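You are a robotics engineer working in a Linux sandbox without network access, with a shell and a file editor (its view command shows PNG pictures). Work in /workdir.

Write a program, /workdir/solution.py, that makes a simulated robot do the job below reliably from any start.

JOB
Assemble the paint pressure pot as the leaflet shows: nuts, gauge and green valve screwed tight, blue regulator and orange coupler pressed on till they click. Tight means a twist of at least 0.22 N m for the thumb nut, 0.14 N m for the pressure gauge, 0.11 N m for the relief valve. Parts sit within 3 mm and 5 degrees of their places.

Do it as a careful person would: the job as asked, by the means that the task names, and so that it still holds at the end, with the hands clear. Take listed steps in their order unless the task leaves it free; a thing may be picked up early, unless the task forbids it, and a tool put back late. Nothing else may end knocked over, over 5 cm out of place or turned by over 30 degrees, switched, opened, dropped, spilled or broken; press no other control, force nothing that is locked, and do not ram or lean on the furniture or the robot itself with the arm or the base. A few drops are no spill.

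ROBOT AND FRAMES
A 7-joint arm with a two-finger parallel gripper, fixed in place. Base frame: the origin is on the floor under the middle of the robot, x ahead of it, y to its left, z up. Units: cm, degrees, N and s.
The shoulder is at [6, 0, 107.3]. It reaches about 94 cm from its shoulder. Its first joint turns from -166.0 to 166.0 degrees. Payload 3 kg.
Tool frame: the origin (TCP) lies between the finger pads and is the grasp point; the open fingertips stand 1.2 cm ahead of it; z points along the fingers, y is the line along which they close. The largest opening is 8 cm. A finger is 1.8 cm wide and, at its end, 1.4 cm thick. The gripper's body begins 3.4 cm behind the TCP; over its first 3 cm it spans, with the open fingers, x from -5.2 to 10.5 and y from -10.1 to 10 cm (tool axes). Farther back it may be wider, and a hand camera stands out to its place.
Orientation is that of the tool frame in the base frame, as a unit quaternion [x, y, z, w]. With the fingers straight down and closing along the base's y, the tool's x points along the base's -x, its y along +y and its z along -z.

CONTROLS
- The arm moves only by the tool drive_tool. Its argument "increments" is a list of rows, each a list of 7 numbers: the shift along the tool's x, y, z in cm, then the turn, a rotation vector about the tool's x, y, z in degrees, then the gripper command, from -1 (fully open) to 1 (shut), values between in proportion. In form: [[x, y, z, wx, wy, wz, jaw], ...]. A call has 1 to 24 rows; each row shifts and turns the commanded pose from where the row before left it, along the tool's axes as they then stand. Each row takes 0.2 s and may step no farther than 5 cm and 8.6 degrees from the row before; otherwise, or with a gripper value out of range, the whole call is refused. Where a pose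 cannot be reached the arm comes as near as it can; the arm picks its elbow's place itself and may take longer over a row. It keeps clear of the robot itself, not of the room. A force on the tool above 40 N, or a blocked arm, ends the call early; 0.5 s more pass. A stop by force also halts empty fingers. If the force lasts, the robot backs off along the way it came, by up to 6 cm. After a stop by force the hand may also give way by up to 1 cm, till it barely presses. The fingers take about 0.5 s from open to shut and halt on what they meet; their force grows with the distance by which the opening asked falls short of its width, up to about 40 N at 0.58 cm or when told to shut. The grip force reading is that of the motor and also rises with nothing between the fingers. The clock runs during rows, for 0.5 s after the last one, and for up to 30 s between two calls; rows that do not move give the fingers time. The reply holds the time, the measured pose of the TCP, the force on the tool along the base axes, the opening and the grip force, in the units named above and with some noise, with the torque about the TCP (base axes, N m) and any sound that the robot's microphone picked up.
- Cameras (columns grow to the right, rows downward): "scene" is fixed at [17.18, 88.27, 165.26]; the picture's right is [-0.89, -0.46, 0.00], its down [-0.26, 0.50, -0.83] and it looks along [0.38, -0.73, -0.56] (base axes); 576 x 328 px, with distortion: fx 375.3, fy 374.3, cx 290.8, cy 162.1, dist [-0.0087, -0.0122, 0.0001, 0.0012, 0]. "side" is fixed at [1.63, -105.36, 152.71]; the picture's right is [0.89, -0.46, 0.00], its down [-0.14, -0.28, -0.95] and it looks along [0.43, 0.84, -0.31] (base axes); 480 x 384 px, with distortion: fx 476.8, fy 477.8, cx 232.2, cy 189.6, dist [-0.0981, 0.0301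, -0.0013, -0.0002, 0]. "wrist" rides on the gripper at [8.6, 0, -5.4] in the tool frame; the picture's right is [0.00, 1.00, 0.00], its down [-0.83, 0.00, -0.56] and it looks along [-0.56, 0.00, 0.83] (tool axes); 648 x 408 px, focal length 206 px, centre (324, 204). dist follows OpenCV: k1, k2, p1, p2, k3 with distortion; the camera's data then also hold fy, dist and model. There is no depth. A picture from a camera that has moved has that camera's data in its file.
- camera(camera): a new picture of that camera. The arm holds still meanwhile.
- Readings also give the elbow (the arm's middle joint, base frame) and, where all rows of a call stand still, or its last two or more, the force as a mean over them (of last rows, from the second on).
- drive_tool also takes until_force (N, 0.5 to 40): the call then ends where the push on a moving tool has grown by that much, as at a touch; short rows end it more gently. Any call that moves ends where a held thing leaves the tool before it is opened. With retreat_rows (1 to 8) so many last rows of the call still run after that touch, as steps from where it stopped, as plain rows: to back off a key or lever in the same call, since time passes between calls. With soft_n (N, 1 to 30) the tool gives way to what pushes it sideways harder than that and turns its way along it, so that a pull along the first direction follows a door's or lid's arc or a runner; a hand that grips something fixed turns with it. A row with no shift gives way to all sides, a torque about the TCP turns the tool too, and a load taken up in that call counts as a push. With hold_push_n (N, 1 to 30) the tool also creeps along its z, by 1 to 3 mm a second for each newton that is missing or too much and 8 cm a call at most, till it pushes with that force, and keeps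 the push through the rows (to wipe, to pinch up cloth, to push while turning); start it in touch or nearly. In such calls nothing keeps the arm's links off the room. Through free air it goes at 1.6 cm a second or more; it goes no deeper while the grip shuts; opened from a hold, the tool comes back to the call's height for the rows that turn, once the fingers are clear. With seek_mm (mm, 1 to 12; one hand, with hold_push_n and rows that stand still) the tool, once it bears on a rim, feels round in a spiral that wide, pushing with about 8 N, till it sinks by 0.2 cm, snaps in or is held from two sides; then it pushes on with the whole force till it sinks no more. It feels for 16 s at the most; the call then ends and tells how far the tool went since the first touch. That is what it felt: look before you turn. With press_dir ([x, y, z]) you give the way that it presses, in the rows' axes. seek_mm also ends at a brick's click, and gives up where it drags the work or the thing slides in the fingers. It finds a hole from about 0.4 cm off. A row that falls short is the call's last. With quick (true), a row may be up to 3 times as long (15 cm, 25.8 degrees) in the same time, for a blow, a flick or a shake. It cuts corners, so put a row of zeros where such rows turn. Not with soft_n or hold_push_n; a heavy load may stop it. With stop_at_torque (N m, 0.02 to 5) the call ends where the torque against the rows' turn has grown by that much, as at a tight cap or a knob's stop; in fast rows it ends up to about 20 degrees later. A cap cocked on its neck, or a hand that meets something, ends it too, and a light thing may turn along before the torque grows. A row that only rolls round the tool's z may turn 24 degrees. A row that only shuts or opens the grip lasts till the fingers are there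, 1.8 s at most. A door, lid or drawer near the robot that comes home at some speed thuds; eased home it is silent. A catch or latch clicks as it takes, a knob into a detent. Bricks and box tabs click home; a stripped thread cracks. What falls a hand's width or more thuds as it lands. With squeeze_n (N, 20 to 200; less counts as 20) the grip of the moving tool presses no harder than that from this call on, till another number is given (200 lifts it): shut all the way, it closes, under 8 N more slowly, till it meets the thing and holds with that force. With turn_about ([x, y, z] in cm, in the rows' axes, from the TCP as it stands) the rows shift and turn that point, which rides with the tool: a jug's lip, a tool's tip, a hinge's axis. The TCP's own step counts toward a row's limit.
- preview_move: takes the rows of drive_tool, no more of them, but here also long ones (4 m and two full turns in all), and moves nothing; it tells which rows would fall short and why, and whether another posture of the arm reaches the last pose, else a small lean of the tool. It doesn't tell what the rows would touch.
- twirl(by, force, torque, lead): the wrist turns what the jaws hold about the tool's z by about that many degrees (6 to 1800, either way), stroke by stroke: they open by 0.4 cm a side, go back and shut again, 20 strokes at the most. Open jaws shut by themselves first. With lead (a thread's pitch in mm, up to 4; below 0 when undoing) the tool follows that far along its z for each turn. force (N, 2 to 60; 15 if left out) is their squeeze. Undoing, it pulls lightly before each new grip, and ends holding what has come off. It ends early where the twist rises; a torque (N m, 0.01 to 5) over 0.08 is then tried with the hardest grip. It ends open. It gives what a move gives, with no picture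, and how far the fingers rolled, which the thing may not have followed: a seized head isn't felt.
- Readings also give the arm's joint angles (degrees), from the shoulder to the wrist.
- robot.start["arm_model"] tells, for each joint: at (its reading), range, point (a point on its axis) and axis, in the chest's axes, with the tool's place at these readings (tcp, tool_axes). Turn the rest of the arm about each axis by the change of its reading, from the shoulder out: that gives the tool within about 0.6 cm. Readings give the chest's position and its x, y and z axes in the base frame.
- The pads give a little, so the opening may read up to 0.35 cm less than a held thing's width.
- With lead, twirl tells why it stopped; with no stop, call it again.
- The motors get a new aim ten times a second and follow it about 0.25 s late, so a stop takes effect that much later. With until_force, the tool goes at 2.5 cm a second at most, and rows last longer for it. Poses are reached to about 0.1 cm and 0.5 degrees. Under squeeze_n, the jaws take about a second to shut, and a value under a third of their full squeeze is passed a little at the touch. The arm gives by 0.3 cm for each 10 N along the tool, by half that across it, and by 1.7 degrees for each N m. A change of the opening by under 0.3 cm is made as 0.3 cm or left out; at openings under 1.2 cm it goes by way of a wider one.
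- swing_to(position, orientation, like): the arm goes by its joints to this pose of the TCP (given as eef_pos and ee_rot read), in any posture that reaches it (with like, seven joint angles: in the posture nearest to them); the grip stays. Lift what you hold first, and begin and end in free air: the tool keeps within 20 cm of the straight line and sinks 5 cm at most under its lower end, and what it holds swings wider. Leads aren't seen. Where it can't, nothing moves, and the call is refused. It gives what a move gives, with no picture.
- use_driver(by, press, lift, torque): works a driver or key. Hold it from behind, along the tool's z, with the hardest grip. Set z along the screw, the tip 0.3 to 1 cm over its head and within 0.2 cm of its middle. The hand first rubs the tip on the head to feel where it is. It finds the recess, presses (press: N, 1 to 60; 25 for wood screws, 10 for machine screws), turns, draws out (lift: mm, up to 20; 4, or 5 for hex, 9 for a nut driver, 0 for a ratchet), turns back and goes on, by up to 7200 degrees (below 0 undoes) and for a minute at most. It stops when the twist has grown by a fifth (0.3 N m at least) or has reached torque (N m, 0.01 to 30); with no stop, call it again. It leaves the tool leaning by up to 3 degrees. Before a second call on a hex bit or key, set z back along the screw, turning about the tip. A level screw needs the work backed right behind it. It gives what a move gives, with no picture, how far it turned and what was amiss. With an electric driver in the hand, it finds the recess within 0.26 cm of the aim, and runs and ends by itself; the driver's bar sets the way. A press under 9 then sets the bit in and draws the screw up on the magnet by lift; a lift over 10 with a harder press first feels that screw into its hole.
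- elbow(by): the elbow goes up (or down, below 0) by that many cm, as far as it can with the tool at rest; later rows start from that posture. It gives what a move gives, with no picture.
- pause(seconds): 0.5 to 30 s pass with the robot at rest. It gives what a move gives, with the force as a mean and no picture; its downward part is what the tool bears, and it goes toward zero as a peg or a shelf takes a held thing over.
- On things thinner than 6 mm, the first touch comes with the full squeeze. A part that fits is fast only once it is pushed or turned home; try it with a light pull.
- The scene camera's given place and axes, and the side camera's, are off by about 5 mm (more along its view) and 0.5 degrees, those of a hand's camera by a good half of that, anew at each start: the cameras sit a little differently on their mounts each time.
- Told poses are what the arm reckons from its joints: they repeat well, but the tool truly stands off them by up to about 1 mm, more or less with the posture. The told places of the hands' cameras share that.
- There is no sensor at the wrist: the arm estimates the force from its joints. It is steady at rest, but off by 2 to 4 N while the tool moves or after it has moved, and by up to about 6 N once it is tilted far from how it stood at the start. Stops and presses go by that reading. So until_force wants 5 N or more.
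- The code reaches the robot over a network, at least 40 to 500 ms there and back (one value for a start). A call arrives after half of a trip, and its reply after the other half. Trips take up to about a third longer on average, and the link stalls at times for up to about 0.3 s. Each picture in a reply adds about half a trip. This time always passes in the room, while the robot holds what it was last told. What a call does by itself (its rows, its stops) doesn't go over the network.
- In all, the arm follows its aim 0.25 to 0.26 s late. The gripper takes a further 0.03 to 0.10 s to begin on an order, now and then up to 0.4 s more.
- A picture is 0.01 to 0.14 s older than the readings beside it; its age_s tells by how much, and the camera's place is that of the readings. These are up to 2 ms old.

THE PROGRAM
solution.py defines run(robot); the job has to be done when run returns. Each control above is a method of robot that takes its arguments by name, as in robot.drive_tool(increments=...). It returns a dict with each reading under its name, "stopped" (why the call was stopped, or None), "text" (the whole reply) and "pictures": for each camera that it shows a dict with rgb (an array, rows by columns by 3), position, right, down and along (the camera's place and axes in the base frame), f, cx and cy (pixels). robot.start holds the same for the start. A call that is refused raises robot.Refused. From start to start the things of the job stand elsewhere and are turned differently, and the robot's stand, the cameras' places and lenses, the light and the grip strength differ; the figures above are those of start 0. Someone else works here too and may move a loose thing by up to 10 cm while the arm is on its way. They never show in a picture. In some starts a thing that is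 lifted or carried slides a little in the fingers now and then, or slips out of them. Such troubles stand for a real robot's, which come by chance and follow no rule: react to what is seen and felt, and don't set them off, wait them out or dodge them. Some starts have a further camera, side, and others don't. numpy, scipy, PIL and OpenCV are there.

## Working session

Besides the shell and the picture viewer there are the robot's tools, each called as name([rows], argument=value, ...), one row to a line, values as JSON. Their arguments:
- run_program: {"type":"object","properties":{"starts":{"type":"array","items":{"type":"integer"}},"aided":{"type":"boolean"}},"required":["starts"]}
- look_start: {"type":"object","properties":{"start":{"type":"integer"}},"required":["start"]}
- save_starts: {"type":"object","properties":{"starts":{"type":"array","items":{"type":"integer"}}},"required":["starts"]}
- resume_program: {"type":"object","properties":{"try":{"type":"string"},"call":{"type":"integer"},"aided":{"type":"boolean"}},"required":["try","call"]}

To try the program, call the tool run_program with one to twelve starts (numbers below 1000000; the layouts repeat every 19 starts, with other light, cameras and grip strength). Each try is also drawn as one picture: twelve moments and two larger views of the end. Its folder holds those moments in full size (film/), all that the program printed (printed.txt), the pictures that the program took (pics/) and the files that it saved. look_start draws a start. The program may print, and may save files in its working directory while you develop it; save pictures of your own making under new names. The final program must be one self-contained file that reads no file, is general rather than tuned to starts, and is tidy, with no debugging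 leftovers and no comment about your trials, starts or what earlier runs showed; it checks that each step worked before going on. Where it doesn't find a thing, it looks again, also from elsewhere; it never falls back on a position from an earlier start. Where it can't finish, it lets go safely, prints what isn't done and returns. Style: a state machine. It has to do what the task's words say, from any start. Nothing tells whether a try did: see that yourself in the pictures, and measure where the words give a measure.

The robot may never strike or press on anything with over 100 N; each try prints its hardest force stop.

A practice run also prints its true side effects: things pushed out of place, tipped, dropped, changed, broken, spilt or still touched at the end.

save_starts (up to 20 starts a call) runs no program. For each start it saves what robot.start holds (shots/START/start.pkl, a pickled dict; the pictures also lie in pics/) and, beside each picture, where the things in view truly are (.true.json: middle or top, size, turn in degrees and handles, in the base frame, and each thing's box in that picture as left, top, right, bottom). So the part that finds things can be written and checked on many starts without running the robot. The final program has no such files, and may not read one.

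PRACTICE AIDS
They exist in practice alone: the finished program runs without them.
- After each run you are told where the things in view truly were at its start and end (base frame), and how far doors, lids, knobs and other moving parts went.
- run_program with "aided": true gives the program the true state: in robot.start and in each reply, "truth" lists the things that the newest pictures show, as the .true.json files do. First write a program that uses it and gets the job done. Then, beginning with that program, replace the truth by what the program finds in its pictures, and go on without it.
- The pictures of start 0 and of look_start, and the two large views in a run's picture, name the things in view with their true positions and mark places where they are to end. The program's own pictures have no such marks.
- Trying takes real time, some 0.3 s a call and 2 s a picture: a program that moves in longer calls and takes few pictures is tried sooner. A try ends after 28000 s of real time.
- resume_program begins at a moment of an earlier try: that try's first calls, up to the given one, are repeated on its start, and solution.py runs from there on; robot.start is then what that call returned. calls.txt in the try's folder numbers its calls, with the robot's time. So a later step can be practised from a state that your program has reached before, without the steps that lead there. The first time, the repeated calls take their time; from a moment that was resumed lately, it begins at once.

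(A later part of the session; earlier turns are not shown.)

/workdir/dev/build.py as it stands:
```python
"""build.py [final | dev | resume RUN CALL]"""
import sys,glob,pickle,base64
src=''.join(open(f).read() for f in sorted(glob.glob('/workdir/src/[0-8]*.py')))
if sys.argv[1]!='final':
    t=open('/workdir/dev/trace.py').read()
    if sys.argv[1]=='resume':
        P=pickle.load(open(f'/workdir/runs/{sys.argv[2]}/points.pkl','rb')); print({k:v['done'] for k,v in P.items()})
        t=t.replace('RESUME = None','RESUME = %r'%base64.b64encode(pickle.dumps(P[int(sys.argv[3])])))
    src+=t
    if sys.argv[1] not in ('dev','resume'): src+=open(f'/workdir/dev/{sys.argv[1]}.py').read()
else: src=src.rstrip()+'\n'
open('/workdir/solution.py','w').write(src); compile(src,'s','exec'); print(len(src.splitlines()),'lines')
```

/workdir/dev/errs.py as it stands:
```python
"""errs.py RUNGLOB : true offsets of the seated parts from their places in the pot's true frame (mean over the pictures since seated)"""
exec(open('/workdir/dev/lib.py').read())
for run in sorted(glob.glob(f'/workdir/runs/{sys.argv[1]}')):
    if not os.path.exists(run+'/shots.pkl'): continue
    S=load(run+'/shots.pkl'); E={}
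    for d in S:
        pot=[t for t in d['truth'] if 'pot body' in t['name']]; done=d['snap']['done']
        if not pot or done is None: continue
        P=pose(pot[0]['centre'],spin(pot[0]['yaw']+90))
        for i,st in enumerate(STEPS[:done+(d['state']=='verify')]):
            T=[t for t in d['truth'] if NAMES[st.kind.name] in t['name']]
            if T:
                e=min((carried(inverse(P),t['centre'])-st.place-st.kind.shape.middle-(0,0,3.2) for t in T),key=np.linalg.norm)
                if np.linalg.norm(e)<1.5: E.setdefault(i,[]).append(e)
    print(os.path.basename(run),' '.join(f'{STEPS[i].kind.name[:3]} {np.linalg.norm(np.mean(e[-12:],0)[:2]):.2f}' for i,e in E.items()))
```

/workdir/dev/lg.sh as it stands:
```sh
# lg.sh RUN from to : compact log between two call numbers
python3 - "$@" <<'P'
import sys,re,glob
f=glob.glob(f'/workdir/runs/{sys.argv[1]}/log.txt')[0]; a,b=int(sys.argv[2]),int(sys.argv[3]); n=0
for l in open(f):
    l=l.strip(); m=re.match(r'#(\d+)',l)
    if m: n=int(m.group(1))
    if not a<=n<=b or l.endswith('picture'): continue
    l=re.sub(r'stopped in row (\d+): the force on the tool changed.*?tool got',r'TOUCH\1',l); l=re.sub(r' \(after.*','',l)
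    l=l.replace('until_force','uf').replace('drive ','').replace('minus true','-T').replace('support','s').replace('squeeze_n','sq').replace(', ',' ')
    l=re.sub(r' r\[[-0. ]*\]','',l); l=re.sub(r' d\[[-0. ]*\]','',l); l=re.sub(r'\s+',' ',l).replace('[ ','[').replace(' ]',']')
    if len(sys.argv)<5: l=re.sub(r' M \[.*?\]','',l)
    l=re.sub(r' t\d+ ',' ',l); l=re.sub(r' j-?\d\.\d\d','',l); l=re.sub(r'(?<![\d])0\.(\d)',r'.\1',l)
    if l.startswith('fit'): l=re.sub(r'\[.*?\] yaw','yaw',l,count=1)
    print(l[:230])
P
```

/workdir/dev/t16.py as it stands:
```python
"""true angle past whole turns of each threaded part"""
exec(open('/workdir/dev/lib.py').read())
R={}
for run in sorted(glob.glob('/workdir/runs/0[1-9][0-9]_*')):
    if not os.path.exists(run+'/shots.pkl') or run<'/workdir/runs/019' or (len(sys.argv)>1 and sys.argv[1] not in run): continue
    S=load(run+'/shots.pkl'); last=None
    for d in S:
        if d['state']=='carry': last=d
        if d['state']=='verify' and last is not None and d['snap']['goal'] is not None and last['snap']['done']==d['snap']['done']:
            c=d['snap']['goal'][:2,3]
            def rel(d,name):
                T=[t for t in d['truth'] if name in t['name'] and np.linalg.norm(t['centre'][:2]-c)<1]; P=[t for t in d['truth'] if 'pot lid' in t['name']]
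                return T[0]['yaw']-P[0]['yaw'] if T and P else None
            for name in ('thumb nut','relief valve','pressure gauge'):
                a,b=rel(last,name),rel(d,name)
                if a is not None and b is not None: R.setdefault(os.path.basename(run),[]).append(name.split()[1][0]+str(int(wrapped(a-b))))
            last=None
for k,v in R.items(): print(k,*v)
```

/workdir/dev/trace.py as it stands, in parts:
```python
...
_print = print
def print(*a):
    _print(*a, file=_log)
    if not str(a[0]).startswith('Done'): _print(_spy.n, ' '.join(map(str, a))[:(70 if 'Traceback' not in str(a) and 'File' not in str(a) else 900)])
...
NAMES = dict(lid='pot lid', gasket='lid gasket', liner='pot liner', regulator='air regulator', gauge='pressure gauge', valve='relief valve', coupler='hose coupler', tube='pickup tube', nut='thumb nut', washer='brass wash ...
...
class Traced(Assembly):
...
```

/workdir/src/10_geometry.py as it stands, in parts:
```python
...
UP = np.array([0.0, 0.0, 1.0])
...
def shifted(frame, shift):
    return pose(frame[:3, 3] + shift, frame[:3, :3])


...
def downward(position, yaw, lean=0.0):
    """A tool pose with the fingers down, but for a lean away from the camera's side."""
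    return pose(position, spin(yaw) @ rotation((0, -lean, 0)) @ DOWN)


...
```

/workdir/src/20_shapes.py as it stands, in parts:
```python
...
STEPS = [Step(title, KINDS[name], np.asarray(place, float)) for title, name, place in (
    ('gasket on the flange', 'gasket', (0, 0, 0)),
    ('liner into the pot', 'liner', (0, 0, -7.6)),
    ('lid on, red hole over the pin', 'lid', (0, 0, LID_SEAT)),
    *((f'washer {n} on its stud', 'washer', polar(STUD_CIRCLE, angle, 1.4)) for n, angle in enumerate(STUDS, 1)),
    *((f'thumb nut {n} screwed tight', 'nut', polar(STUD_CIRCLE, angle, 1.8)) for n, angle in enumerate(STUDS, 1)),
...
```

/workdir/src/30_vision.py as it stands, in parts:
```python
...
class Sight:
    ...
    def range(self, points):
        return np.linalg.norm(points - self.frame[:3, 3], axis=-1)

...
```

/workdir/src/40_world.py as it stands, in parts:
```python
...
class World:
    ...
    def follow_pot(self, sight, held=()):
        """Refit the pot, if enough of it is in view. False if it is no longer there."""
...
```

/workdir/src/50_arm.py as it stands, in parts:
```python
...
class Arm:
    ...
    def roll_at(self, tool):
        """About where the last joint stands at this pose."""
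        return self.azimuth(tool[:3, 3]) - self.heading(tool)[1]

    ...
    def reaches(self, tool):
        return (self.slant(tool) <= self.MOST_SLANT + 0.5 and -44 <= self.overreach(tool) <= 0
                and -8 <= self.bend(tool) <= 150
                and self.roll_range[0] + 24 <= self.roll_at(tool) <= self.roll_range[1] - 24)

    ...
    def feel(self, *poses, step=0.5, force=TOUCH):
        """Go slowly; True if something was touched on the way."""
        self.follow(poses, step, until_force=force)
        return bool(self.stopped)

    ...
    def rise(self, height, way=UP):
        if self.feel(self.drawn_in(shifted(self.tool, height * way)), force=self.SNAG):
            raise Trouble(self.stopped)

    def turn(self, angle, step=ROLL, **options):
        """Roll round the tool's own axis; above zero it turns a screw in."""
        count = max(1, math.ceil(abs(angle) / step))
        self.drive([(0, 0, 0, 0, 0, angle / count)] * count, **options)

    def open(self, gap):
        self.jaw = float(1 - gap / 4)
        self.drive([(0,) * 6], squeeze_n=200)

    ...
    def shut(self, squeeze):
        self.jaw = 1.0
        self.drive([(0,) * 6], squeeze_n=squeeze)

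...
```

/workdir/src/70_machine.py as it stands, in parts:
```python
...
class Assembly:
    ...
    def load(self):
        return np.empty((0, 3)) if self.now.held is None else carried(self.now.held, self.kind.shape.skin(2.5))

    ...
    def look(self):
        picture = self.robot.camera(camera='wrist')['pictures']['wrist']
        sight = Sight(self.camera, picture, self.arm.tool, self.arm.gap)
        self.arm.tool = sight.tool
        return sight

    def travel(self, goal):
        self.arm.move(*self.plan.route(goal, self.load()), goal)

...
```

run_program(starts=[171,174,175,177,178,179], aided=true)

```text
start 171: the program ran to its end; ended at 1178 s after 492 calls; force stops 0; side effects: none; picture: runs/032_start171/film.png
truly, at the start (base frame, cm): lid gasket middle [75.0, -22.3, 98.7], turned -90.0 degrees; pot liner middle [64.0, -8.0, 102.3], turned -90.0 degrees; pot lid middle [72.5, 43.0, 99.9], turned -90.0 degrees; brass washer middle [51.5, 48.5, 98.5], turned -90.0 degrees; brass washer middle [51.5, 41.5, 98.5], turned -90.0 degrees; brass washer middle [51.5, 34.5, 98.5], turned -90.0 degrees; pickup tube middle [60.5, -21.0, 104.8], turned -90.0 degrees; thumb nut middle [57.5, 48.3, 98.9], turned -90.0 degrees; thumb nut middle [57.5, 41.3, 98.9], turned -90.0 degrees; thumb nut middle [57.5, 34.3, 98.9], turned -90.0 degrees; pressure gauge middle [52.0, -20.0, 99.8], turned -90.0 degrees; relief valve middle [52.0, -13.5, 99.6], turned -90.0 degrees; air regulator middle [52.0, -27.0, 100.2], turned -90.0 degrees; hose coupler middle [52.0, -7.5, 99.4], turned -90.0 degrees
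truly, at the end (base frame, cm): lid gasket middle [60.5, 11.4, 107.1], turned -76.0 degrees; pot liner middle [60.5, 11.5, 103.9], turned -91.0 degrees; pot lid middle [60.6, 11.5, 109.7], turned -90.0 degrees; brass washer middle [56.5, 4.5, 108.4], turned -45.0 degrees; brass washer middle [56.6, 18.5, 108.4], turned -136.0 degrees; brass washer middle [68.6, 11.4, 108.4], turned -99.0 degrees; pickup tube middle [60.5, 11.5, 107.4], turned -90.0 degrees; thumb nut middle [56.5, 4.5, 109.9], turned -20.0 degrees; thumb nut middle [56.7, 18.6, 109.9], turned 28.0 degrees; thumb nut middle [68.7, 11.4, 109.9], turned -34.0 degrees; pressure gauge middle [63.0, 15.6, 112.2], turned 14.0 degrees; relief valve middle [55.9, 11.6, 112.0], turned -45.0 degrees; air regulator middle [62.9, 7.4, 112.7], turned -121.0 degrees; hose coupler middle [60.5, 11.5, 115.4], turned -91.0 degrees
truly, parts that move: palm sander switch turns from 0 (shut) to 50 (open) degrees: -0 at the start, -0 to -0 on the way, -0 at the end
492 The pot is assembled.
calls 492 t 1178 cpu 39

start 174: the program ran to its end; ended at 1229 s after 532 calls; force stops 0; side effects: none; picture: runs/032_start174/film.png
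truly, at the start (base frame, cm): lid gasket middle [65.3, 40.8, 98.7], turned -45.0 degrees; pot liner middle [47.4, 43.1, 102.3], turned -45.0 degrees; pot lid middle [17.3, 85.2, 99.9], turned -45.0 degrees; brass washer middle [-1.4, 74.2, 98.5], turned -45.0 degrees; brass washer middle [3.5, 69.3, 98.5], turned -45.0 degrees; brass washer middle [8.5, 64.3, 98.5], turned -45.0 degrees; pickup tube middle [54.1, 31.5, 104.8], turned -45.0 degrees; thumb nut middle [2.9, 78.4, 98.9], turned -45.0 degrees; thumb nut middle [7.9, 73.4, 98.9], turned -45.0 degrees; thumb nut middle [12.8, 68.5, 98.9], turned -45.0 degrees; pressure gauge middle [47.4, 26.2, 99.8], turned -45.0 degrees; relief valve middle [42.8, 30.8, 99.6], turned -45.0 degrees; air regulator middle [52.3, 21.2, 100.2], turned -45.0 degrees; hose coupler middle [38.5, 35.0, 99.4], turned -45.0 degrees
truly, at the end (base frame, cm): lid gasket middle [31.2, 54.5, 107.1], turned -31.0 degrees; pot liner middle [31.0, 54.5, 103.9], turned -47.0 degrees; pot lid middle [31.1, 54.5, 109.7], turned -47.0 degrees; brass washer middle [32.9, 46.7, 108.4], turned -53.0 degrees; brass washer middle [23.3, 56.9, 108.4], turned -92.0 degrees; brass washer middle [37.0, 60.1, 108.4], turned -47.0 degrees; pickup tube middle [31.0, 54.5, 107.4], turned -47.0 degrees; thumb nut middle [33.1, 46.7, 109.9], turned 24.0 degrees; thumb nut middle [23.2, 57.0, 109.9], turned 118.0 degrees; thumb nut middle [37.1, 60.2, 109.9], turned 32.0 degrees; pressure gauge middle [30.0, 59.1, 112.2], turned 74.0 degrees; relief valve middle [27.6, 51.4, 112.0], turned 14.0 degrees; air regulator middle [35.6, 53.2, 112.7], turned -48.0 degrees; hose coupler middle [31.0, 54.5, 115.4], turned -47.0 degrees
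truly, parts that move: palm sander switch turns from 0 (shut) to 50 (open) degrees: -0 at the start, -0 to -0 on the way, -0 at the end
532 The pot is assembled.
calls 532 t 1228 cpu 41

start 175: the program ran to its end; ended at 1174 s after 532 calls; force stops 0; side effects: none; picture: runs/032_start175/film.png
truly, at the start (base frame, cm): lid gasket middle [65.3, 33.7, 98.7], turned -45.0 degrees; pot liner middle [47.4, 36.1, 102.3], turned -45.0 degrees; pot lid middle [17.3, 78.1, 99.9], turned -45.0 degrees; brass washer middle [-1.4, 67.2, 98.5], turned -45.0 degrees; brass washer middle [3.5, 62.2, 98.5], turned -45.0 degrees; brass washer middle [8.5, 57.3, 98.5], turned -45.0 degrees; pickup tube middle [54.1, 24.4, 104.8], turned -45.0 degrees; thumb nut middle [2.9, 71.3, 98.9], turned -45.0 degrees; thumb nut middle [7.9, 66.4, 98.9], turned -45.0 degrees; thumb nut middle [12.8, 61.4, 98.9], turned -45.0 degrees; pressure gauge middle [47.4, 19.1, 99.8], turned -45.0 degrees; relief valve middle [42.8, 23.7, 99.6], turned -45.0 degrees; air regulator middle [52.3, 14.1, 100.2], turned -45.0 degrees; hose coupler middle [38.5, 27.9, 99.4], turned -45.0 degrees
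truly, at the end (base frame, cm): lid gasket middle [31.0, 47.5, 107.1], turned -31.0 degrees; pot liner middle [31.0, 47.5, 103.9], turned -46.0 degrees; pot lid middle [31.0, 47.6, 109.7], turned -46.0 degrees; brass washer middle [32.9, 39.7, 108.4], turned 0.0 degrees; brass washer middle [23.2, 49.8, 108.4], turned -92.0 degrees; brass washer middle [36.8, 53.1, 108.4], turned -54.0 degrees; pickup tube middle [31.0, 47.6, 107.4], turned -31.0 degrees; thumb nut middle [33.0, 39.7, 109.9], turned 30.0 degrees; thumb nut middle [23.3, 49.9, 109.9], turned 46.0 degrees; thumb nut middle [37.0, 53.2, 109.9], turned 29.0 degrees; pressure gauge middle [29.9, 52.1, 112.2], turned 59.0 degrees; relief valve middle [27.7, 44.3, 112.0], turned -1.0 degrees; air regulator middle [35.6, 46.3, 112.7], turned -33.0 degrees; hose coupler middle [31.0, 47.6, 115.4], turned -46.0 degrees
truly, parts that move: palm sander switch turns from 0 (shut) to 50 (open) degrees: -0 at the start, -0 to -0 on the way, -0 at the end
532 The pot is assembled.
calls 532 t 1174 cpu 41

start 177: the program ran to its end; ended at 1093 s after 511 calls; force stops 0; side effects: none; picture: runs/032_start177/film.png
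truly, at the start (base frame, cm): lid gasket middle [75.9, 37.3, 98.7], turned -45.0 degrees; pot liner middle [58.0, 39.6, 102.3], turned -45.0 degrees; pot lid middle [27.9, 81.7, 99.9], turned -45.0 degrees; brass washer middle [9.2, 70.7, 98.5], turned -45.0 degrees; brass washer middle [14.1, 65.8, 98.5], turned -45.0 degrees; brass washer middle [19.1, 60.8, 98.5], turned -45.0 degrees; pickup tube middle [64.7, 27.9, 104.8], turned -45.0 degrees; thumb nut middle [13.5, 74.8, 98.9], turned -45.0 degrees; thumb nut middle [18.5, 69.9, 98.9], turned -45.0 degrees; thumb nut middle [23.4, 64.9, 98.9], turned -45.0 degrees; pressure gauge middle [58.0, 22.6, 99.8], turned -45.0 degrees; relief valve middle [53.4, 27.2, 99.6], turned -45.0 degrees; air regulator middle [62.9, 17.7, 100.2], turned -45.0 degrees; hose coupler middle [49.1, 31.5, 99.4], turned -45.0 degrees; pressure pot body middle [41.7, 50.9, 103.6], turned -45.0 degrees
truly, at the end (base frame, cm): lid gasket middle [41.5, 50.8, 107.1], turned -77.0 degrees; pot liner middle [41.5, 50.8, 103.9], turned -46.0 degrees; pot lid middle [41.6, 50.9, 109.7], turned -46.0 degrees; brass washer middle [43.5, 43.1, 108.4], turned 2.0 degrees; brass washer middle [33.8, 53.2, 108.4], turned -92.0 degrees; brass washer middle [47.4, 56.5, 108.4], turned -47.0 degrees; pickup tube middle [41.5, 50.9, 107.4], turned -46.0 degrees; thumb nut middle [43.6, 43.1, 109.9], turned 19.0 degrees; thumb nut middle [33.7, 53.3, 109.9], turned 101.0 degrees; thumb nut middle [47.5, 56.6, 109.9], turned 18.0 degrees; pressure gauge middle [40.5, 55.4, 112.2], turned 60.0 degrees; relief valve middle [38.2, 47.6, 112.0], turned 151.0 degrees; air regulator middle [46.1, 49.5, 112.7], turned -31.0 degrees; hose coupler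 middle [41.5, 50.9, 115.4], turned -46.0 degrees; pressure pot body middle [41.5, 50.9, 103.6], turned -46.0 degrees
truly, parts that move: palm sander switch turns from 0 (shut) to 50 (open) degrees: -0 at the start, -0 to -0 on the way, -0 at the end
511 The pot is assembled.
calls 511 t 1093 cpu 41

start 178: the program ran to its end; ended at 1096 s after 509 calls; force stops 0; side effects: none; picture: runs/032_start178/film.png
truly, at the start (base frame, cm): lid gasket middle [75.0, -22.3, 98.7], turned -90.0 degrees; pot liner middle [64.0, -8.0, 102.3], turned -90.0 degrees; pot lid middle [72.5, 43.0, 99.9], turned -90.0 degrees; brass washer middle [51.5, 48.5, 98.5], turned -90.0 degrees; brass washer middle [51.5, 41.5, 98.5], turned -90.0 degrees; brass washer middle [51.5, 34.5, 98.5], turned -90.0 degrees; pickup tube middle [60.5, -21.0, 104.8], turned -90.0 degrees; thumb nut middle [57.5, 48.3, 98.9], turned -90.0 degrees; thumb nut middle [57.5, 41.3, 98.9], turned -90.0 degrees; thumb nut middle [57.5, 34.3, 98.9], turned -90.0 degrees; pressure gauge middle [52.0, -20.0, 99.8], turned -90.0 degrees; relief valve middle [52.0, -13.5, 99.6], turned -90.0 degrees; air regulator middle [52.0, -27.0, 100.2], turned -90.0 degrees; hose coupler middle [52.0, -7.5, 99.4], turned -90.0 degrees; pressure pot body middle [60.5, 11.5, 103.6], turned -90.0 degrees
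truly, at the end (base frame, cm): lid gasket middle [60.4, 11.5, 107.1], turned -76.0 degrees; pot liner middle [60.4, 11.6, 103.9], turned -91.0 degrees; pot lid middle [60.4, 11.6, 109.7], turned -91.0 degrees; brass washer middle [56.3, 4.7, 108.4], turned -97.0 degrees; brass washer middle [56.4, 18.6, 108.4], turned -137.0 degrees; brass washer middle [68.5, 11.5, 108.4], turned -100.0 degrees; pickup tube middle [60.5, 11.6, 107.4], turned -90.0 degrees; thumb nut middle [56.4, 4.7, 109.9], turned 8.0 degrees; thumb nut middle [56.5, 18.8, 109.9], turned 44.0 degrees; thumb nut middle [68.6, 11.4, 109.9], turned -46.0 degrees; pressure gauge middle [62.9, 15.6, 112.2], turned 15.0 degrees; relief valve middle [55.8, 11.7, 112.0], turned 44.0 degrees; air regulator middle [62.7, 7.5, 112.7], turned -77.0 degrees; hose coupler middle [60.5, 11.6, 115.4], turned -90.0 degrees; pressure pot body middle [60.4, 11.6, 103.6], turned -91.0 degrees
truly, parts that move: palm sander switch turns from 0 (shut) to 50 (open) degrees: -0 at the start, -0 to -0 on the way, -0 at the end
509 The pot is assembled.
calls 509 t 1096 cpu 41

start 179: the program ran to its end; ended at 1011 s after 499 calls; force stops 0; side effects: none; picture: runs/032_start179/film.png
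truly, at the start (base frame, cm): lid gasket middle [72.3, 26.7, 98.7], turned -45.0 degrees; pot liner middle [54.4, 29.0, 102.3], turned -45.0 degrees; pot lid middle [24.4, 71.1, 99.9], turned -45.0 degrees; brass washer middle [5.6, 60.1, 98.5], turned -45.0 degrees; brass washer middle [10.6, 55.2, 98.5], turned -45.0 degrees; brass washer middle [15.5, 50.2, 98.5], turned -45.0 degrees; pickup tube middle [61.2, 17.3, 104.8], turned -45.0 degrees; thumb nut middle [10.0, 64.2, 98.9], turned -45.0 degrees; thumb nut middle [14.9, 59.3, 98.9], turned -45.0 degrees; thumb nut middle [19.9, 54.3, 98.9], turned -45.0 degrees; pressure gauge middle [54.4, 12.0, 99.8], turned -45.0 degrees; relief valve middle [49.8, 16.6, 99.6], turned -45.0 degrees; air regulator middle [59.4, 7.1, 100.2], turned -45.0 degrees; hose coupler middle [45.6, 20.9, 99.4], turned -45.0 degrees
truly, at the end (base frame, cm): lid gasket middle [38.3, 40.4, 107.1], turned -29.0 degrees; pot liner middle [38.2, 40.4, 103.9], turned -46.0 degrees; pot lid middle [38.3, 40.6, 109.7], turned -46.0 degrees; brass washer middle [40.2, 32.7, 108.4], turned 0.0 degrees; brass washer middle [30.5, 42.6, 108.4], turned -92.0 degrees; brass washer middle [44.0, 46.1, 108.4], turned -45.0 degrees; pickup tube middle [38.3, 40.5, 107.4], turned -15.0 degrees; thumb nut middle [40.3, 32.7, 109.9], turned 39.0 degrees; thumb nut middle [30.4, 42.8, 109.9], turned 94.0 degrees; thumb nut middle [44.2, 46.1, 109.9], turned 12.0 degrees; pressure gauge middle [37.1, 45.1, 112.2], turned 60.0 degrees; relief valve middle [34.9, 37.3, 112.0], turned 160.0 degrees; air regulator middle [42.8, 39.3, 112.7], turned -76.0 degrees; hose coupler middle [38.3, 40.5, 115.4], turned -46.0 degrees
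truly, parts that move: palm sander switch turns from 0 (shut) to 50 (open) degrees: -0 at the start, -0 to -0 on the way, -0 at the end
499 The pot is assembled.
calls 499 t 1011 cpu 39
```

```bash
cd /workdir; python3 dev/t16.py 032; python3 dev/errs.py '032_*'; for r in runs/032_*; do echo $r; grep -A6 "== snug" $r/log.txt | grep "stop_at" | sed 's/.*n10//; s/j1.00//; s/d\[[^]]*\]//' | cut -c1-200; grep -h "heard" $r/log.txt | sed 's/.*heard/heard/' | sort | uniq -c; grep -c "== centre" $r/log.txt; done
```

```text
032_start171 n36 n20 n22 v-1 g1
032_start174 n29 n19 n22 v-1 g-1
032_start175 n34 n15 n17 v0 g-1
032_start177 n27 n21 n29 v-2 g-2
032_start178 n49 n32 n25 v-1 g-1
032_start179 n36 n28 n23 v-11 g-1
032_start171 gas 0.10 lin 0.00 lid 0.10 was 0.07 was 0.12 was 0.06 nut 0.13 nut 0.23 nut 0.08 val 0.13 gau 0.15 tub 0.00 cou 0.00 reg 0.06
032_start174 gas 0.10 lin 0.10 lid 0.00 was 0.08 was 0.06 was 0.10 nut 0.19 nut 0.20 nut 0.20 val 0.06 gau 0.05 tub 0.11 cou 0.10 reg 0.07
032_start175 gas 0.00 lin 0.00 lid 0.10 was 0.04 was 0.07 was 0.08 nut 0.19 nut 0.19 nut 0.09 val 0.10 gau 0.05 tub 0.07 cou 0.10 reg 0.13
032_start177 gas 0.10 lin 0.10 lid 0.10 was 0.08 was 0.10 was 0.07 nut 0.19 nut 0.17 nut 0.15 val 0.09 gau 0.15 tub 0.00 cou 0.00 reg 0.13
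032_start178 gas 0.10 lin 0.03 lid 0.00 was 0.04 was 0.11 was 0.08 nut 0.12 nut 0.12 nut 0.17 val 0.03 gau 0.08 tub 0.10 cou 0.10 reg 0.02
032_start179 gas 0.14 lin 0.10 lid 0.14 was 0.04 was 0.16 was 0.07 nut 0.18 nut 0.07 nut 0.15 val 0.10 gau 0.05 tub 0.10 cou 0.10 reg 0.13
runs/032_start171
  r[ 0.  0. 40.]  stop_at_torque=0.5 -> [68.58, 11.37, 111.36] F [2.0, 1.8, 0.8] M [-0.27, 0.34, 0.12] gap 3.0 J7 29.1 stopped in row 10: the torque grew by the amount asked; the commanded pose is now
  r[ 0.  0. 40.]  stop_at_torque=0.5 -> [56.52, 18.57, 111.38] F [0.9, 1.1, 0.3] M [-0.36, 0.2, -0.04] gap 3.11 J7 -13.3 stopped in row 3: the torque grew by the amount asked; the commanded pose is no
  r[ 0.  0. 40.]  stop_at_torque=0.5 -> [56.39, 4.59, 111.36] F [-1.3, 1.5, 1.5] M [0.2, 0.14, -0.12] gap 3.07 J7 -19.1 stopped in row 3: the torque grew by the amount asked; the commanded pose is now
  r[ 0.  0. 40.]  stop_at_torque=0.35 -> [55.98, 11.64, 113.91] F [0.4, 2.9, -1.1] M [-0.46, 0.07, 0.19] gap 2.37 J7 -7.6 stopped in row 2: the torque grew by the amount asked; the commanded pose is n
  r[ 0.  0. 40.]  stop_at_torque=0.4 -> [62.97, 15.61, 114.32] F [1.2, -0.6, 0.1] M [-0.04, 0.14, 0.17] gap 3.92 J7 15.1 stopped in row 5: the torque grew by the amount asked; the commanded pose is no
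      2 heard: snap
0
runs/032_start174
  r[ 0.  0. 40.]  stop_at_torque=0.5 -> [36.79, 60.35, 111.29] F [-1.5, 1.4, -0.3] M [-0.22, -0.1, -0.36] gap 2.96 J7 52.3 stopped in row 2: the torque grew by the amount asked; the commanded pose is 
  r[ 0.  0. 40.]  stop_at_torque=0.5 -> [23.42, 56.74, 111.29] F [1.0, 0.3, 2.0] M [-0.07, 0.16, -0.67] gap 2.96 J7 12.6 stopped in row 2: the torque grew by the amount asked; the commanded pose is no
  r[ 0.  0. 40.]  stop_at_torque=0.5 -> [33.05, 46.88, 111.23] F [-0.6, 0.9, -0.4] M [-0.52, 0.25, -0.25] gap 2.98 J7 -54.7 stopped in row 3: the torque grew by the amount asked; the commanded pose is
  r[ 0.  0. 40.]  stop_at_torque=0.35 -> [27.62, 51.33, 113.71] F [1.8, -0.2, -2.1] M [-0.1, -0.06, 0.05] gap 2.35 J7 -12.3 stopped in row 2: the torque grew by the amount asked; the commanded pose is
  r[ 0.  0. 40.]  stop_at_torque=0.4 -> [30.07, 59.07, 114.25] F [-1.9, 1.8, -2.3] M [-0.16, -0.2, -0.22] gap 3.94 J7 -65.7 stopped in row 3: the torque grew by the amount asked; the commanded pose is
      2 heard: snap
2
runs/032_start175
  r[ 0.  0. 40.]  stop_at_torque=0.5 -> [36.85, 53.08, 111.36] F [0.0, 0.4, -0.3] M [-0.22, 0.1, -0.15] gap 3.1 J7 -6.7 stopped in row 4: the torque grew by the amount asked; the commanded pose is now
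  r[ 0.  0. 40.]  stop_at_torque=0.5 -> [23.33, 49.58, 111.35] F [-1.7, 2.6, -0.8] M [-0.52, -0.01, -0.25] gap 2.96 J7 2.4 stopped in row 2: the torque grew by the amount asked; the commanded pose is 
  r[ 0.  0. 40.]  stop_at_torque=0.5 -> [33.05, 39.83, 111.33] F [-0.1, 0.9, 0.7] M [-0.51, 0.2, -0.31] gap 2.96 J7 -70.8 stopped in row 3: the torque grew by the amount asked; the commanded pose is n
  r[ 0.  0. 40.]  stop_at_torque=0.35 -> [27.72, 44.29, 113.85] F [0.5, 0.7, 0.1] M [-0.46, -0.01, 0.1] gap 2.36 J7 -6.8 stopped in row 2: the torque grew by the amount asked; the commanded pose is no
  r[ 0.  0. 40.]  stop_at_torque=0.4 -> [29.97, 52.07, 114.36] F [0.7, 0.1, -0.8] M [-0.27, 0.1, -0.14] gap 3.91 J7 -46.2 stopped in row 7: the torque grew by the amount asked; the commanded pose is n
      2 heard: snap
2
runs/032_start177
  r[ 0.  0. 40.]  stop_at_torque=0.5 -> [47.42, 56.83, 111.35] F [-0.6, -1.8, 1.4] M [0.24, -0.04, -0.36] gap 2.96 J7 55.0 stopped in row 2: the torque grew by the amount asked; the commanded pose is 
  r[ 0.  0. 40.]  stop_at_torque=0.5 -> [33.74, 53.09, 111.35] F [-1.7, 0.8, 0.8] M [-0.06, -0.24, -0.39] gap 3.09 J7 -6.7 stopped in row 3: the torque grew by the amount asked; the commanded pose is 
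  r[ 0.  0. 40.]  stop_at_torque=0.5 -> [43.65, 43.02, 111.3] F [0.9, 0.8, -0.6] M [0.26, -0.12, 0.13] gap 2.98 J7 15.5 stopped in row 10: the torque grew by the amount asked; the commanded pose is no
  r[ 0.  0. 40.]  stop_at_torque=0.35 -> [38.17, 47.68, 113.88] F [-0.2, -0.6, -0.4] M [0.09, -0.02, 0.05] gap 2.35 J7 -24.6 stopped in row 2: the torque grew by the amount asked; the commanded pose i
  r[ 0.  0. 40.]  stop_at_torque=0.4 -> [40.42, 55.46, 114.36] F [0.4, 0.6, 0.3] M [-0.09, 0.0, 0.01] gap 3.95 J7 -63.9 stopped in row 3: the torque grew by the amount asked; the commanded pose is now
      2 heard: snap
0
runs/032_start178
  r[ 0.  0. 40.]  stop_at_torque=0.5 -> [68.6, 11.55, 111.28] F [-1.1, 0.6, 1.6] M [0.03, -0.21, -0.38] gap 3.01 J7 38.0 stopped in row 3: the torque grew by the amount asked; the commanded pose is no
  r[ 0.  0. 40.]  stop_at_torque=0.5 -> [56.51, 18.69, 111.19] F [0.4, 1.7, 2.3] M [-0.38, -0.2, -0.47] gap 3.1 J7 5.5 stopped in row 3: the torque grew by the amount asked; the commanded pose is now 
  r[ 0.  0. 40.]  stop_at_torque=0.5 -> [56.65, 4.55, 111.32] F [0.2, 0.2, 1.2] M [0.0, 0.07, -0.35] gap 3.07 J7 -12.5 stopped in row 3: the torque grew by the amount asked; the commanded pose is now 
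  r[ 0.  0. 40.]  stop_at_torque=0.35 -> [55.81, 11.65, 113.76] F [-0.6, -2.0, 0.2] M [-0.02, -0.02, 0.12] gap 2.36 J7 -5.9 stopped in row 9: the torque grew by the amount asked; the commanded pose is
  r[ 0.  0. 40.]  stop_at_torque=0.4 -> [62.89, 15.59, 114.24] F [-0.9, -0.7, 1.5] M [0.12, -0.11, -0.2] gap 3.91 J7 -60.0 stopped in row 3: the torque grew by the amount asked; the commanded pose is 
      2 heard: snap
1
runs/032_start179
  r[ 0.  0. 40.]  stop_at_torque=0.5 -> [43.96, 45.94, 111.18] F [0.0, 1.0, 0.6] M [0.23, 0.16, -0.38] gap 2.98 J7 23.3 stopped in row 10: the torque grew by the amount asked; the commanded pose is no
  r[ 0.  0. 40.]  stop_at_torque=0.5 -> [30.31, 42.47, 111.28] F [-2.0, 0.6, 0.6] M [-0.01, -0.21, -0.06] gap 3.09 J7 -5.1 stopped in row 2: the torque grew by the amount asked; the commanded pose is 
  r[ 0.  0. 40.]  stop_at_torque=0.5 -> [40.32, 32.46, 111.19] F [-2.8, -2.3, 0.9] M [-0.05, -0.26, -0.44] gap 2.98 J7 52.1 stopped in row 3: the torque grew by the amount asked; the commanded pose is
  r[ 0.  0. 40.]  stop_at_torque=0.35 -> [34.87, 37.36, 113.75] F [-1.1, -0.1, 1.4] M [-0.01, -0.19, -0.15] gap 2.35 J7 -43.0 stopped in row 2: the torque grew by the amount asked; the commanded pose 
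  r[ 0.  0. 40.]  stop_at_torque=0.4 -> [37.1, 45.1, 114.2] F [-0.1, 1.1, -1.1] M [-0.01, -0.06, -0.31] gap 3.91 J7 52.4 stopped in row 5: the torque grew by the amount asked; the commanded pose is no
      2 heard: snap
0
```

View /workdir/runs/032_start174/film.png

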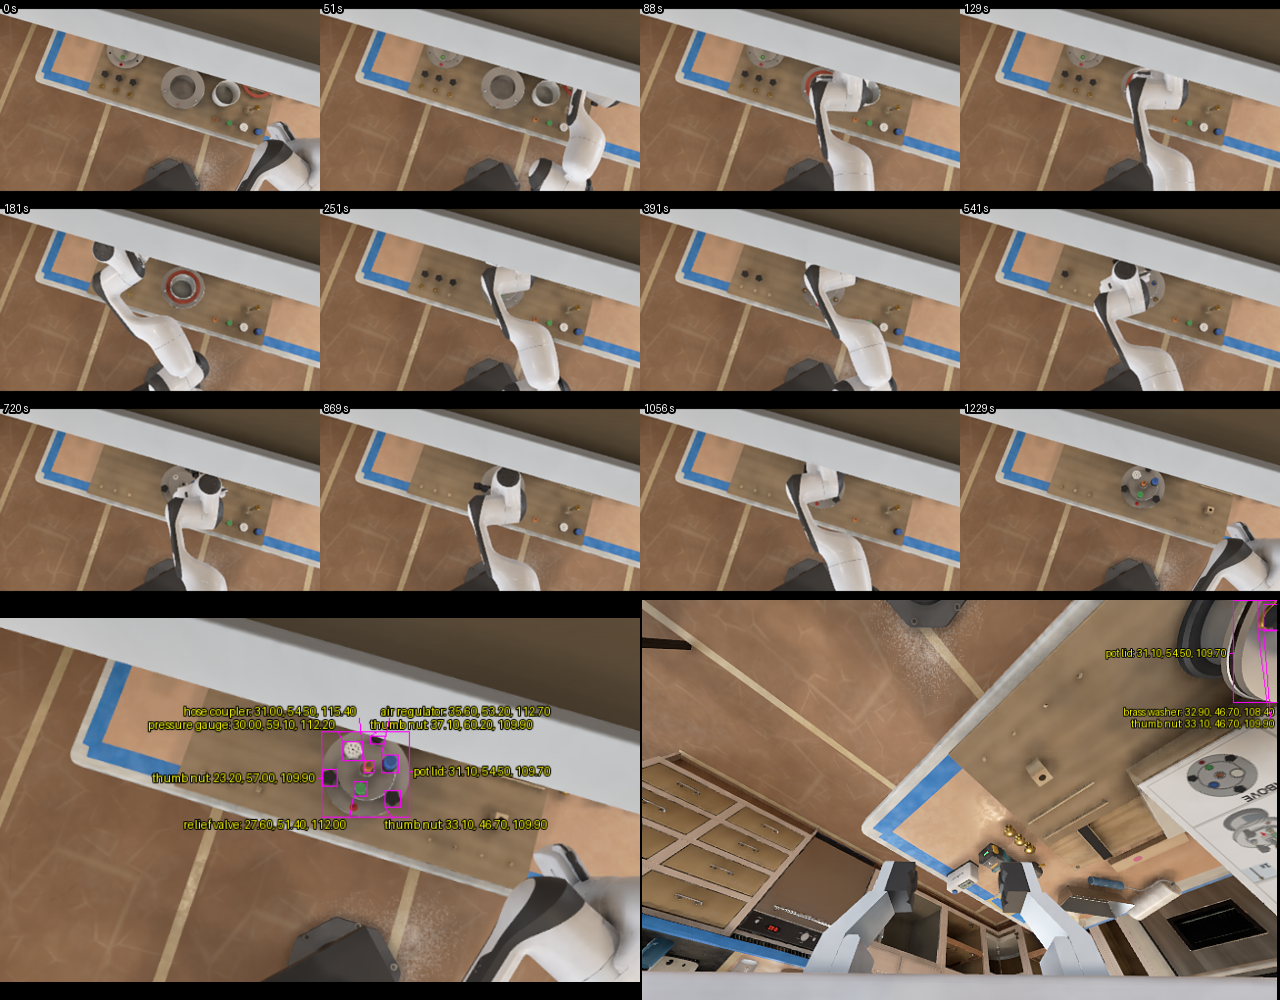

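```bash
cd /workdir && cat > dev/probe.py <<'P'


def _probe(s):
    arm, w = s.arm, s.world
    for st in STEPS[6:9]:
        k = st.kind
        seat = w.seat(st)
        def yaw():
            s.look(); P = [t for t in _spy.truth if 'pot lid' in t['name']]
            T = min((t for t in _spy.truth if NAMES[k.name] in t['name']), key=lambda t: np.linalg.norm(t['centre'] - seat[:3, 3]))
            return T['yaw'] - P[0]['yaw'], P[0]['yaw'], P[0]['centre'][:2]
        tool = min((t for t in (downward(seat[:3, 3] + k.grip * UP, y) for y in range(0, 360, 10)) if arm.reaches(t)), key=lambda t: abs(arm.roll_at(t) + 40))
        arm.open(k.opening); s.travel(shifted(tool, 4 * UP)); a = yaw()
        if arm.feel(tool, step=0.3): print('met'); arm.rise(4); continue
        M = []
        for sq, turns in ((20, (12, 12, 12)), (200, (12, 12, 12, 12, 12, 12))):
            arm.shut(sq); r0 = arm.roll
            for d in turns:
                arm.turn(d, step=4); b = yaw()
                M.append(f"{arm.roll - r0:.0f}:{a[0] - b[0]:.0f}/{b[1] - a[1]:.0f}({_spy.r.pause(seconds=0.5)['moment'][2]:.2f},{arm.gap})")
            M.append('|')
        arm.open(k.opening); arm.rise(4); b = yaw()
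        _print(st.title, ' '.join(M), 'end', a[0] - b[0], b[1] - a[1], np.subtract(b[2], a[2]), arm.sounds)
        w.follow_pot(s.look())
    return None
Traced.choose = _probe
P
python3 - <<'P'
import pickle
print({k:v['done'] for k,v in pickle.load(open('/workdir/runs/032_start175/points.pkl','rb')).items()})
P
```

```text
{17: 0, 37: 1, 85: 2, 106: 3, 126: 4, 145: 5, 166: 6, 231: 7, 296: 8, 359: 9, 403: 10, 450: 11, 472: 12, 499: 13, 530: 14}
```

```bash
cd /workdir && python3 dev/build.py resume 032_start175 359 && cat dev/probe.py >> solution.py
```

```text
{17: 0, 37: 1, 85: 2, 106: 3, 126: 4, 145: 5, 166: 6, 231: 7, 296: 8, 359: 9, 403: 10, 450: 11, 472: 12, 499: 13, 530: 14}
2064 lines
```

resume_program(try="032_start175", call=359, aided=true)

```text
start 175: the program ran to its end; ended at 790 s after 4 calls; force stops 0; side effects: none; picture: runs/033_start175/film.png
truly, at the start (base frame, cm): lid gasket middle [65.3, 33.7, 98.7], turned -45.0 degrees; pot liner middle [47.4, 36.1, 102.3], turned -45.0 degrees; pot lid middle [17.3, 78.1, 99.9], turned -45.0 degrees; brass washer middle [-1.4, 67.2, 98.5], turned -45.0 degrees; brass washer middle [3.5, 62.2, 98.5], turned -45.0 degrees; brass washer middle [8.5, 57.3, 98.5], turned -45.0 degrees; pickup tube middle [54.1, 24.4, 104.8], turned -45.0 degrees; thumb nut middle [2.9, 71.3, 98.9], turned -45.0 degrees; thumb nut middle [7.9, 66.4, 98.9], turned -45.0 degrees; thumb nut middle [12.8, 61.4, 98.9], turned -45.0 degrees; pressure gauge middle [47.4, 19.1, 99.8], turned -45.0 degrees; relief valve middle [42.8, 23.7, 99.6], turned -45.0 degrees; air regulator middle [52.3, 14.1, 100.2], turned -45.0 degrees; hose coupler middle [38.5, 27.9, 99.4], turned -45.0 degrees
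truly, at the end (base frame, cm): lid gasket middle [31.0, 47.5, 107.1], turned -31.0 degrees; pot liner middle [31.0, 47.5, 103.9], turned -46.0 degrees; pot lid middle [31.0, 47.6, 109.7], turned -46.0 degrees; brass washer middle [32.9, 39.7, 108.4], turned 0.0 degrees; brass washer middle [23.2, 49.8, 108.4], turned -91.0 degrees; brass washer middle [36.8, 53.1, 108.4], turned -54.0 degrees; pickup tube middle [54.1, 24.4, 104.8], turned -45.0 degrees; thumb nut middle [33.1, 39.8, 109.9], turned 30.0 degrees; thumb nut middle [23.3, 49.9, 109.9], turned 46.0 degrees; thumb nut middle [37.0, 53.2, 109.9], turned 29.0 degrees; pressure gauge middle [47.4, 19.1, 99.8], turned -45.0 degrees; relief valve middle [42.8, 23.7, 99.6], turned -45.0 degrees; air regulator middle [52.3, 14.1, 100.2], turned -45.0 degrees; hose coupler middle [38.5, 27.9, 99.4], turned -45.0 degrees; leaflet middle [47.5, 63.8, 115.4], turned -45.0 degrees; pressure pot body middle [31.0, 47.5, 103.6], turned -46.0 degrees
truly, parts that move: palm sander switch turns from 0 (shut) to 50 (open) degrees: -0 at the start, -0 to -0 on the way, -0 at the end
363 Traceback (most recent call last):
  File "solution.py", line 2060, in run
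    job.run()
    ~~~~~~~^^
  File "solution.py", line 1386, in run
    state = getattr(self, state.name.lower())()
  File "solution.py", line 2077, in _probe
    arm.open(k.opening); s.travel(shifted(tool, 4 * UP)); a = yaw()
                                                              ~~~^^
  File "solution.py", line 2073, in yaw
    s.look(); P = [t for t in _spy.truth if 'pot lid' in t['name']]
    ~~~~~~^^
  File "solution.py", line 2001, in look
    _spy.shots.append(dict(n=_spy.n, state=s.at, truth=_spy.truth, gap=s.arm.gap, snap=s.snapshot()))
                                           ^^^^
AttributeError: 'Traced' object has no attribute 'at'

calls 363 t 790 cpu 2
```

```bash
cd /workdir && sed -i "s/^    arm, w = s.arm, s.world$/    arm, w = s.arm, s.world; s.at = 'probe'/" dev/probe.py && python3 dev/build.py resume 032_start175 359 && cat dev/probe.py >> solution.py
```

```text
{17: 0, 37: 1, 85: 2, 106: 3, 126: 4, 145: 5, 166: 6, 231: 7, 296: 8, 359: 9, 403: 10, 450: 11, 472: 12, 499: 13, 530: 14}
2064 lines
```

resume_program(try="032_start175", call=359, aided=true)

```text
start 175: the program ran to its end; ended at 930 s after 112 calls; force stops 0; side effects: none; picture: runs/034_start175/film.png
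truly, at the start (base frame, cm): lid gasket middle [65.3, 33.7, 98.7], turned -45.0 degrees; pot liner middle [47.4, 36.1, 102.3], turned -45.0 degrees; pot lid middle [17.3, 78.1, 99.9], turned -45.0 degrees; brass washer middle [-1.4, 67.2, 98.5], turned -45.0 degrees; brass washer middle [3.5, 62.2, 98.5], turned -45.0 degrees; brass washer middle [8.5, 57.3, 98.5], turned -45.0 degrees; pickup tube middle [54.1, 24.4, 104.8], turned -45.0 degrees; thumb nut middle [2.9, 71.3, 98.9], turned -45.0 degrees; thumb nut middle [7.9, 66.4, 98.9], turned -45.0 degrees; thumb nut middle [12.8, 61.4, 98.9], turned -45.0 degrees; pressure gauge middle [47.4, 19.1, 99.8], turned -45.0 degrees; relief valve middle [42.8, 23.7, 99.6], turned -45.0 degrees; air regulator middle [52.3, 14.1, 100.2], turned -45.0 degrees; hose coupler middle [38.5, 27.9, 99.4], turned -45.0 degrees
truly, at the end (base frame, cm): pot lid middle [31.3, 47.7, 109.7], turned -50.0 degrees; brass washer middle [32.6, 39.7, 108.4], turned -5.0 degrees; brass washer middle [23.6, 50.5, 108.4], turned -96.0 degrees; pickup tube middle [54.1, 24.4, 104.8], turned -45.0 degrees; thumb nut middle [32.8, 39.7, 109.9], turned 13.0 degrees; thumb nut middle [23.8, 50.6, 109.9], turned 28.0 degrees; thumb nut middle [37.7, 52.9, 109.9], turned 23.0 degrees; pressure gauge middle [47.4, 19.1, 99.8], turned -45.0 degrees; relief valve middle [42.8, 23.7, 99.6], turned -45.0 degrees; air regulator middle [52.3, 14.1, 100.2], turned -45.0 degrees; hose coupler middle [38.5, 27.9, 99.4], turned -45.0 degrees; pressure pot body middle [31.3, 47.7, 103.6], turned -50.0 degrees; pressure pot work board middle [37.8, 54.1, 97.0], turned -45.0 degrees; leaflet middle [47.5, 63.8, 115.4], turned -45.0 degrees
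thumb nut 1 screwed tight 12:0/0(-0.48,3.1) 23:0/0(0.23,3.1) 34:1/0(-0.29,3.15) | 12:1/0(0.00,3.04) 22:1/0(0.19,3.04) 34:1/0(0.24,3.12) 47:1/0(-0.49,3.06) 58:2/0(0.14,3.02) 70:3/0(0.20,3.12) | end 3.0 0.0 [0.1 0. ] []
thumb nut 2 screwed tight 11:0/0(0.24,3.02) 23:1/0(-0.09,3.14) 35:1/0(-0.01,3.14) | 11:1/0(0.08,2.98) 22:11/0(0.65,2.98) 35:11/-1(0.16,3.1) 47:11/-2(0.11,3.0) 59:11/-3(0.54,2.94) 70:13/-4(0.59,3.02) | end 14.0 -4.0 [0.2 0.1] []
thumb nut 3 screwed tight 11:0/0(-0.08,3.14) 23:1/0(-0.13,3.04) 35:1/0(0.25,3.15) | 11:1/0(-0.21,3.08) 22:2/0(0.42,2.98) 34:11/0(0.34,3.02) 46:12/0(-0.04,3.12) 58:12/0(-0.56,3.08) 69:12/0(0.20,2.98) | end 13.0 0.0 [0. 0.] []
calls 444 t 929 cpu 2
```

```bash
cd /workdir && n=$(grep -n "== carry green" runs/032_start179/log.txt | head -1 | sed 's/.*after #\([0-9]*\).*/\1/'); bash dev/lg.sh 032_start179 $n $((n+40)) m | grep -v "^fit" | cut -c1-170 | head -50; for r in runs/032_* runs/026_*; do echo $r $(awk '/== insert green/{f=1} /== start_thread green/{f=0} f&&/seek_mm/' $r/log.txt | wc -l); done
```

```text
#342 n8 d[.01 -.01 -4.] uf=13 -> [49.78 16.53 105.27] F [-2.0 -.1 -2.6] M [.09 -.15 -.11] gap 2.41 J7 32.8
== carry green relief valve screwed tight
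#343 n24 d[-5.61 13.49 -12.21] r[-0. -0. -154.] -> [37.96 32.88 117.45] F [-.4 -.9 -.3] M [.07 -.12 -.14] gap 2.41 J7 -95.8
#344 n8 d[-4.51 -2.59 1.5] r[0. 0. -41.] -> [34.8 37.23 115.98] F [-.9 .6 1.3] M [-.03 -.14 -.12] gap 2.41 J7 -129.8
held True change [.08 0. .13] [-.14 -.32 -0.] [34.9 37.26 112.23] yaw -120.0 tilt .3 | -T [.11 -.04 -.13] yaw .0 true tilt 0
== insert green relief valve screwed tight
#346 n2 d[0. -.02 .55] uf=7 -> [34.84 37.23 115.44] F [-.8 -.2 1.2] M [-.01 -.1 -.06] gap 2.41 J7 -129.5
#347 n1 d[-0. -.03 .3] uf=7 -> [34.84 37.29 115.13] F [-1.2 .6 .0] M [-.11 -.15 -.14] gap 2.41 J7 -129.6
#348 n14 d[-.01 .01 1.34] uf=5 -> [34.92 37.25 114.04] F [-1.0 -.8 2.7] M [.02 -.1 -.16] gap 2.35 J7 -129.6 TOUCH13
== start_thread green relief valve screwed tight
#349 n24 d[-.06 -.3 .13] r[-1. 1. 184.] stop_at_torque=.4 -> [34.92 37.27 113.99] F [-4.9 -2.4 -.6] M [.08 -.15 -.06] gap 2.35 J7 49.5
#350 n6 d[-.02 -.08 .01] r[-0. 0. 48.] stop_at_torque=.4 -> [34.94 37.27 113.98] F [-3.1 .0 .4] M [.16 -.16 -.12] gap 2.35 J7 95.3
#351 n6 d[0. -0. -.6] uf=7 -> [34.93 37.27 113.98] F [-1.3 -.4 -.1] M [.14 -.19 -.13] gap 2.35 J7 95.3 TOUCH5
#352 n1 d[-.01 .01 -0.] -> [34.94 37.27 113.98] F [-3.4 .3 .3] M [.14 -.22 -.14] gap 2.35 J7 95.2
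== screw green relief valve screwed tight
#353 n1 sq=200 -> [35.02 37.22 113.98] F [-.9 -.5 .2] M [.12 -.17 -.12] gap 3.85 J7 95.1
#354 n12 r[0. 0. -270.] -> [34.97 37.23 114.01] F [.0 1.1 .6] M [-.1 -.08 -.13] gap 3.85 J7 -167.1
#355 n1 d[-.03 -.14 .11] -> [34.87 37.3 113.92] F [.5 .7 .7] M [-.03 -.06 -.14] gap 3.85 J7 -166.5
#356 n1 sq=20 -> [34.9 37.25 113.94] F [.1 .9 .3] M [-.06 -.11 -.14] gap 2.37 J7 -166.6
#357 n12 r[0. 0. 274.] stop_at_torque=.35 -> [34.92 37.25 113.87] F [4.0 -.8 .9] M [-.09 -.1 -.2] gap 2.37 J7 98.9
#358 n1 sq=200 -> [34.82 37.3 113.87] F [.4 -.7 -.4] M [.04 -.08 -.19] gap 3.86 J7 98.6
#359 n12 r[0. 0. -270.] -> [34.87 37.32 113.9] F [-.2 -.3 .3] M [-.01 -.13 -.01] gap 3.86 J7 -163.5
#360 n1 d[-.01 -.01 .08] -> [34.88 37.32 113.8] F [-.4 -.4 .9] M [.03 -.13 .0] gap 3.86 J7 -163.0
#361 n1 sq=20 -> [34.9 37.27 113.8] F [1.3 -1.7 .2] M [.03 -.2 .01] gap 2.37 J7 -163.0
#362 n12 r[0. 0. 270.] stop_at_torque=.35 -> [34.93 37.23 113.72] F [3.3 -2.1 .9] M [-.1 -.26 -.08] gap 2.37 J7 98.8
#363 n1 sq=200 -> [34.92 37.23 113.72] F [-.6 -.8 .7] M [-.02 -.17 -.12] gap 3.86 J7 98.9
#364 n12 r[0. 0. -270.] -> [34.82 37.34 113.86] F [-1.6 .1 .9] M [-.06 -.23 -.08] gap 3.86 J7 -163.2
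#365 n1 d[.02 .04 .11] -> [34.93 37.27 113.66] F [-2.5 .3 1.4] M [-.06 -.32 -.08] gap 3.86 J7 -163.1
#366 n1 sq=20 -> [34.92 37.28 113.66] F [-2.5 .3 1.3] M [-.06 -.31 -.09] gap 2.37 J7 -163.0
#367 n9 r[0. 0. 198.] stop_at_torque=.35 -> [34.88 37.26 113.61] F [-1.0 .1 .9] M [-.01 -.14 -.13] gap 2.37 J7 29.3
== tighten green relief valve screwed tight
#368 n1 sq=200 -> [34.88 37.28 113.69] F [-.8 .1 .4] M [-.05 -.13 -.09] gap 3.86 J7 29.3
#369 n6 r[0. 0. -135.] -> [34.89 37.31 113.66] F [-1.2 .1 -.9] M [.02 -.25 -.14] gap 3.86 J7 -102.1
#370 n1 d[-.03 0. -.04] -> [34.9 37.3 113.67] F [-1.1 .2 -.8] M [.02 -.25 -.15] gap 3.86 J7 -101.8
#371 twirl n1 by=240 force=15 torque=.23 lead=1.0 -> [34.9 37.31 113.63] F [-.9 -1.8 -.1] M [.23 -.18 -.14] gap 3.77 J7 -44.5 the twist at the wrist rose to the torque as
== snug green relief valve screwed tight
#372 n1 d[-.01 .04 -.07] -> [34.91 37.32 113.71] F [-1.4 -1.2 -.2] M [.14 -.25 -.11] gap 3.77 J7 -44.3
#373 n1 sq=30 -> [34.87 37.37 113.75] F [-1.6 -1.1 1.2] M [.1 -.21 -.1] gap 2.34 J7 -44.1
#374 n10 r[0. 0. 40.] stop_at_torque=.35 -> [34.87 37.36 113.75] F [-1.1 -.1 1.4] M [-.01 -.19 -.15] gap 2.35 J7 -43.0 stopped in row 2: the torque grew by the amount ask
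== release green relief valve screwed tight
#375 n1 sq=200 -> [34.87 37.36 113.75] F [-1.1 .1 1.4] M [-.03 -.19 -.18] gap 3.85 J7 -43.0
#376 n9 d[.01 0. -4.5] uf=13 -> [34.85 37.35 118.27] F [-.1 .2 -1.5] M [.04 -.09 -.16] gap 3.85 J7 -43.0
== verify green relief valve screwed tight
seated True seat | -T [.02 -.01 -.18] yaw .0 true tilt 0
Done: green relief valve screwed tight.
== choose pressure gauge screwed tight
== approach pressure gauge screwed tight
#378 n15 d[23.03 -22.15 7.63] r[-0. -0. 16.] -> [54.48 12.02 110.62] F [-.2 -1.6 1.7] M [.23 -.15 -.04] gap 5.35 J7 -61.0
part True [54.47 12.06 97.49] yaw 45.2 tilt .0 | -T [.07 .06 -.1] yaw .0 true tilt 0
GRIP detours 0 opening 5.3 slant 0 way [0. 0. 1.]
runs/032_start171 0
runs/032_start174 0
runs/032_start175 0
runs/032_start177 1
runs/032_start178 0
runs/032_start179 0
runs/026_start109 0
runs/026_start119 0
runs/026_start131 1
runs/026_start134 1
runs/026_start154 0
runs/026_start77 0
```

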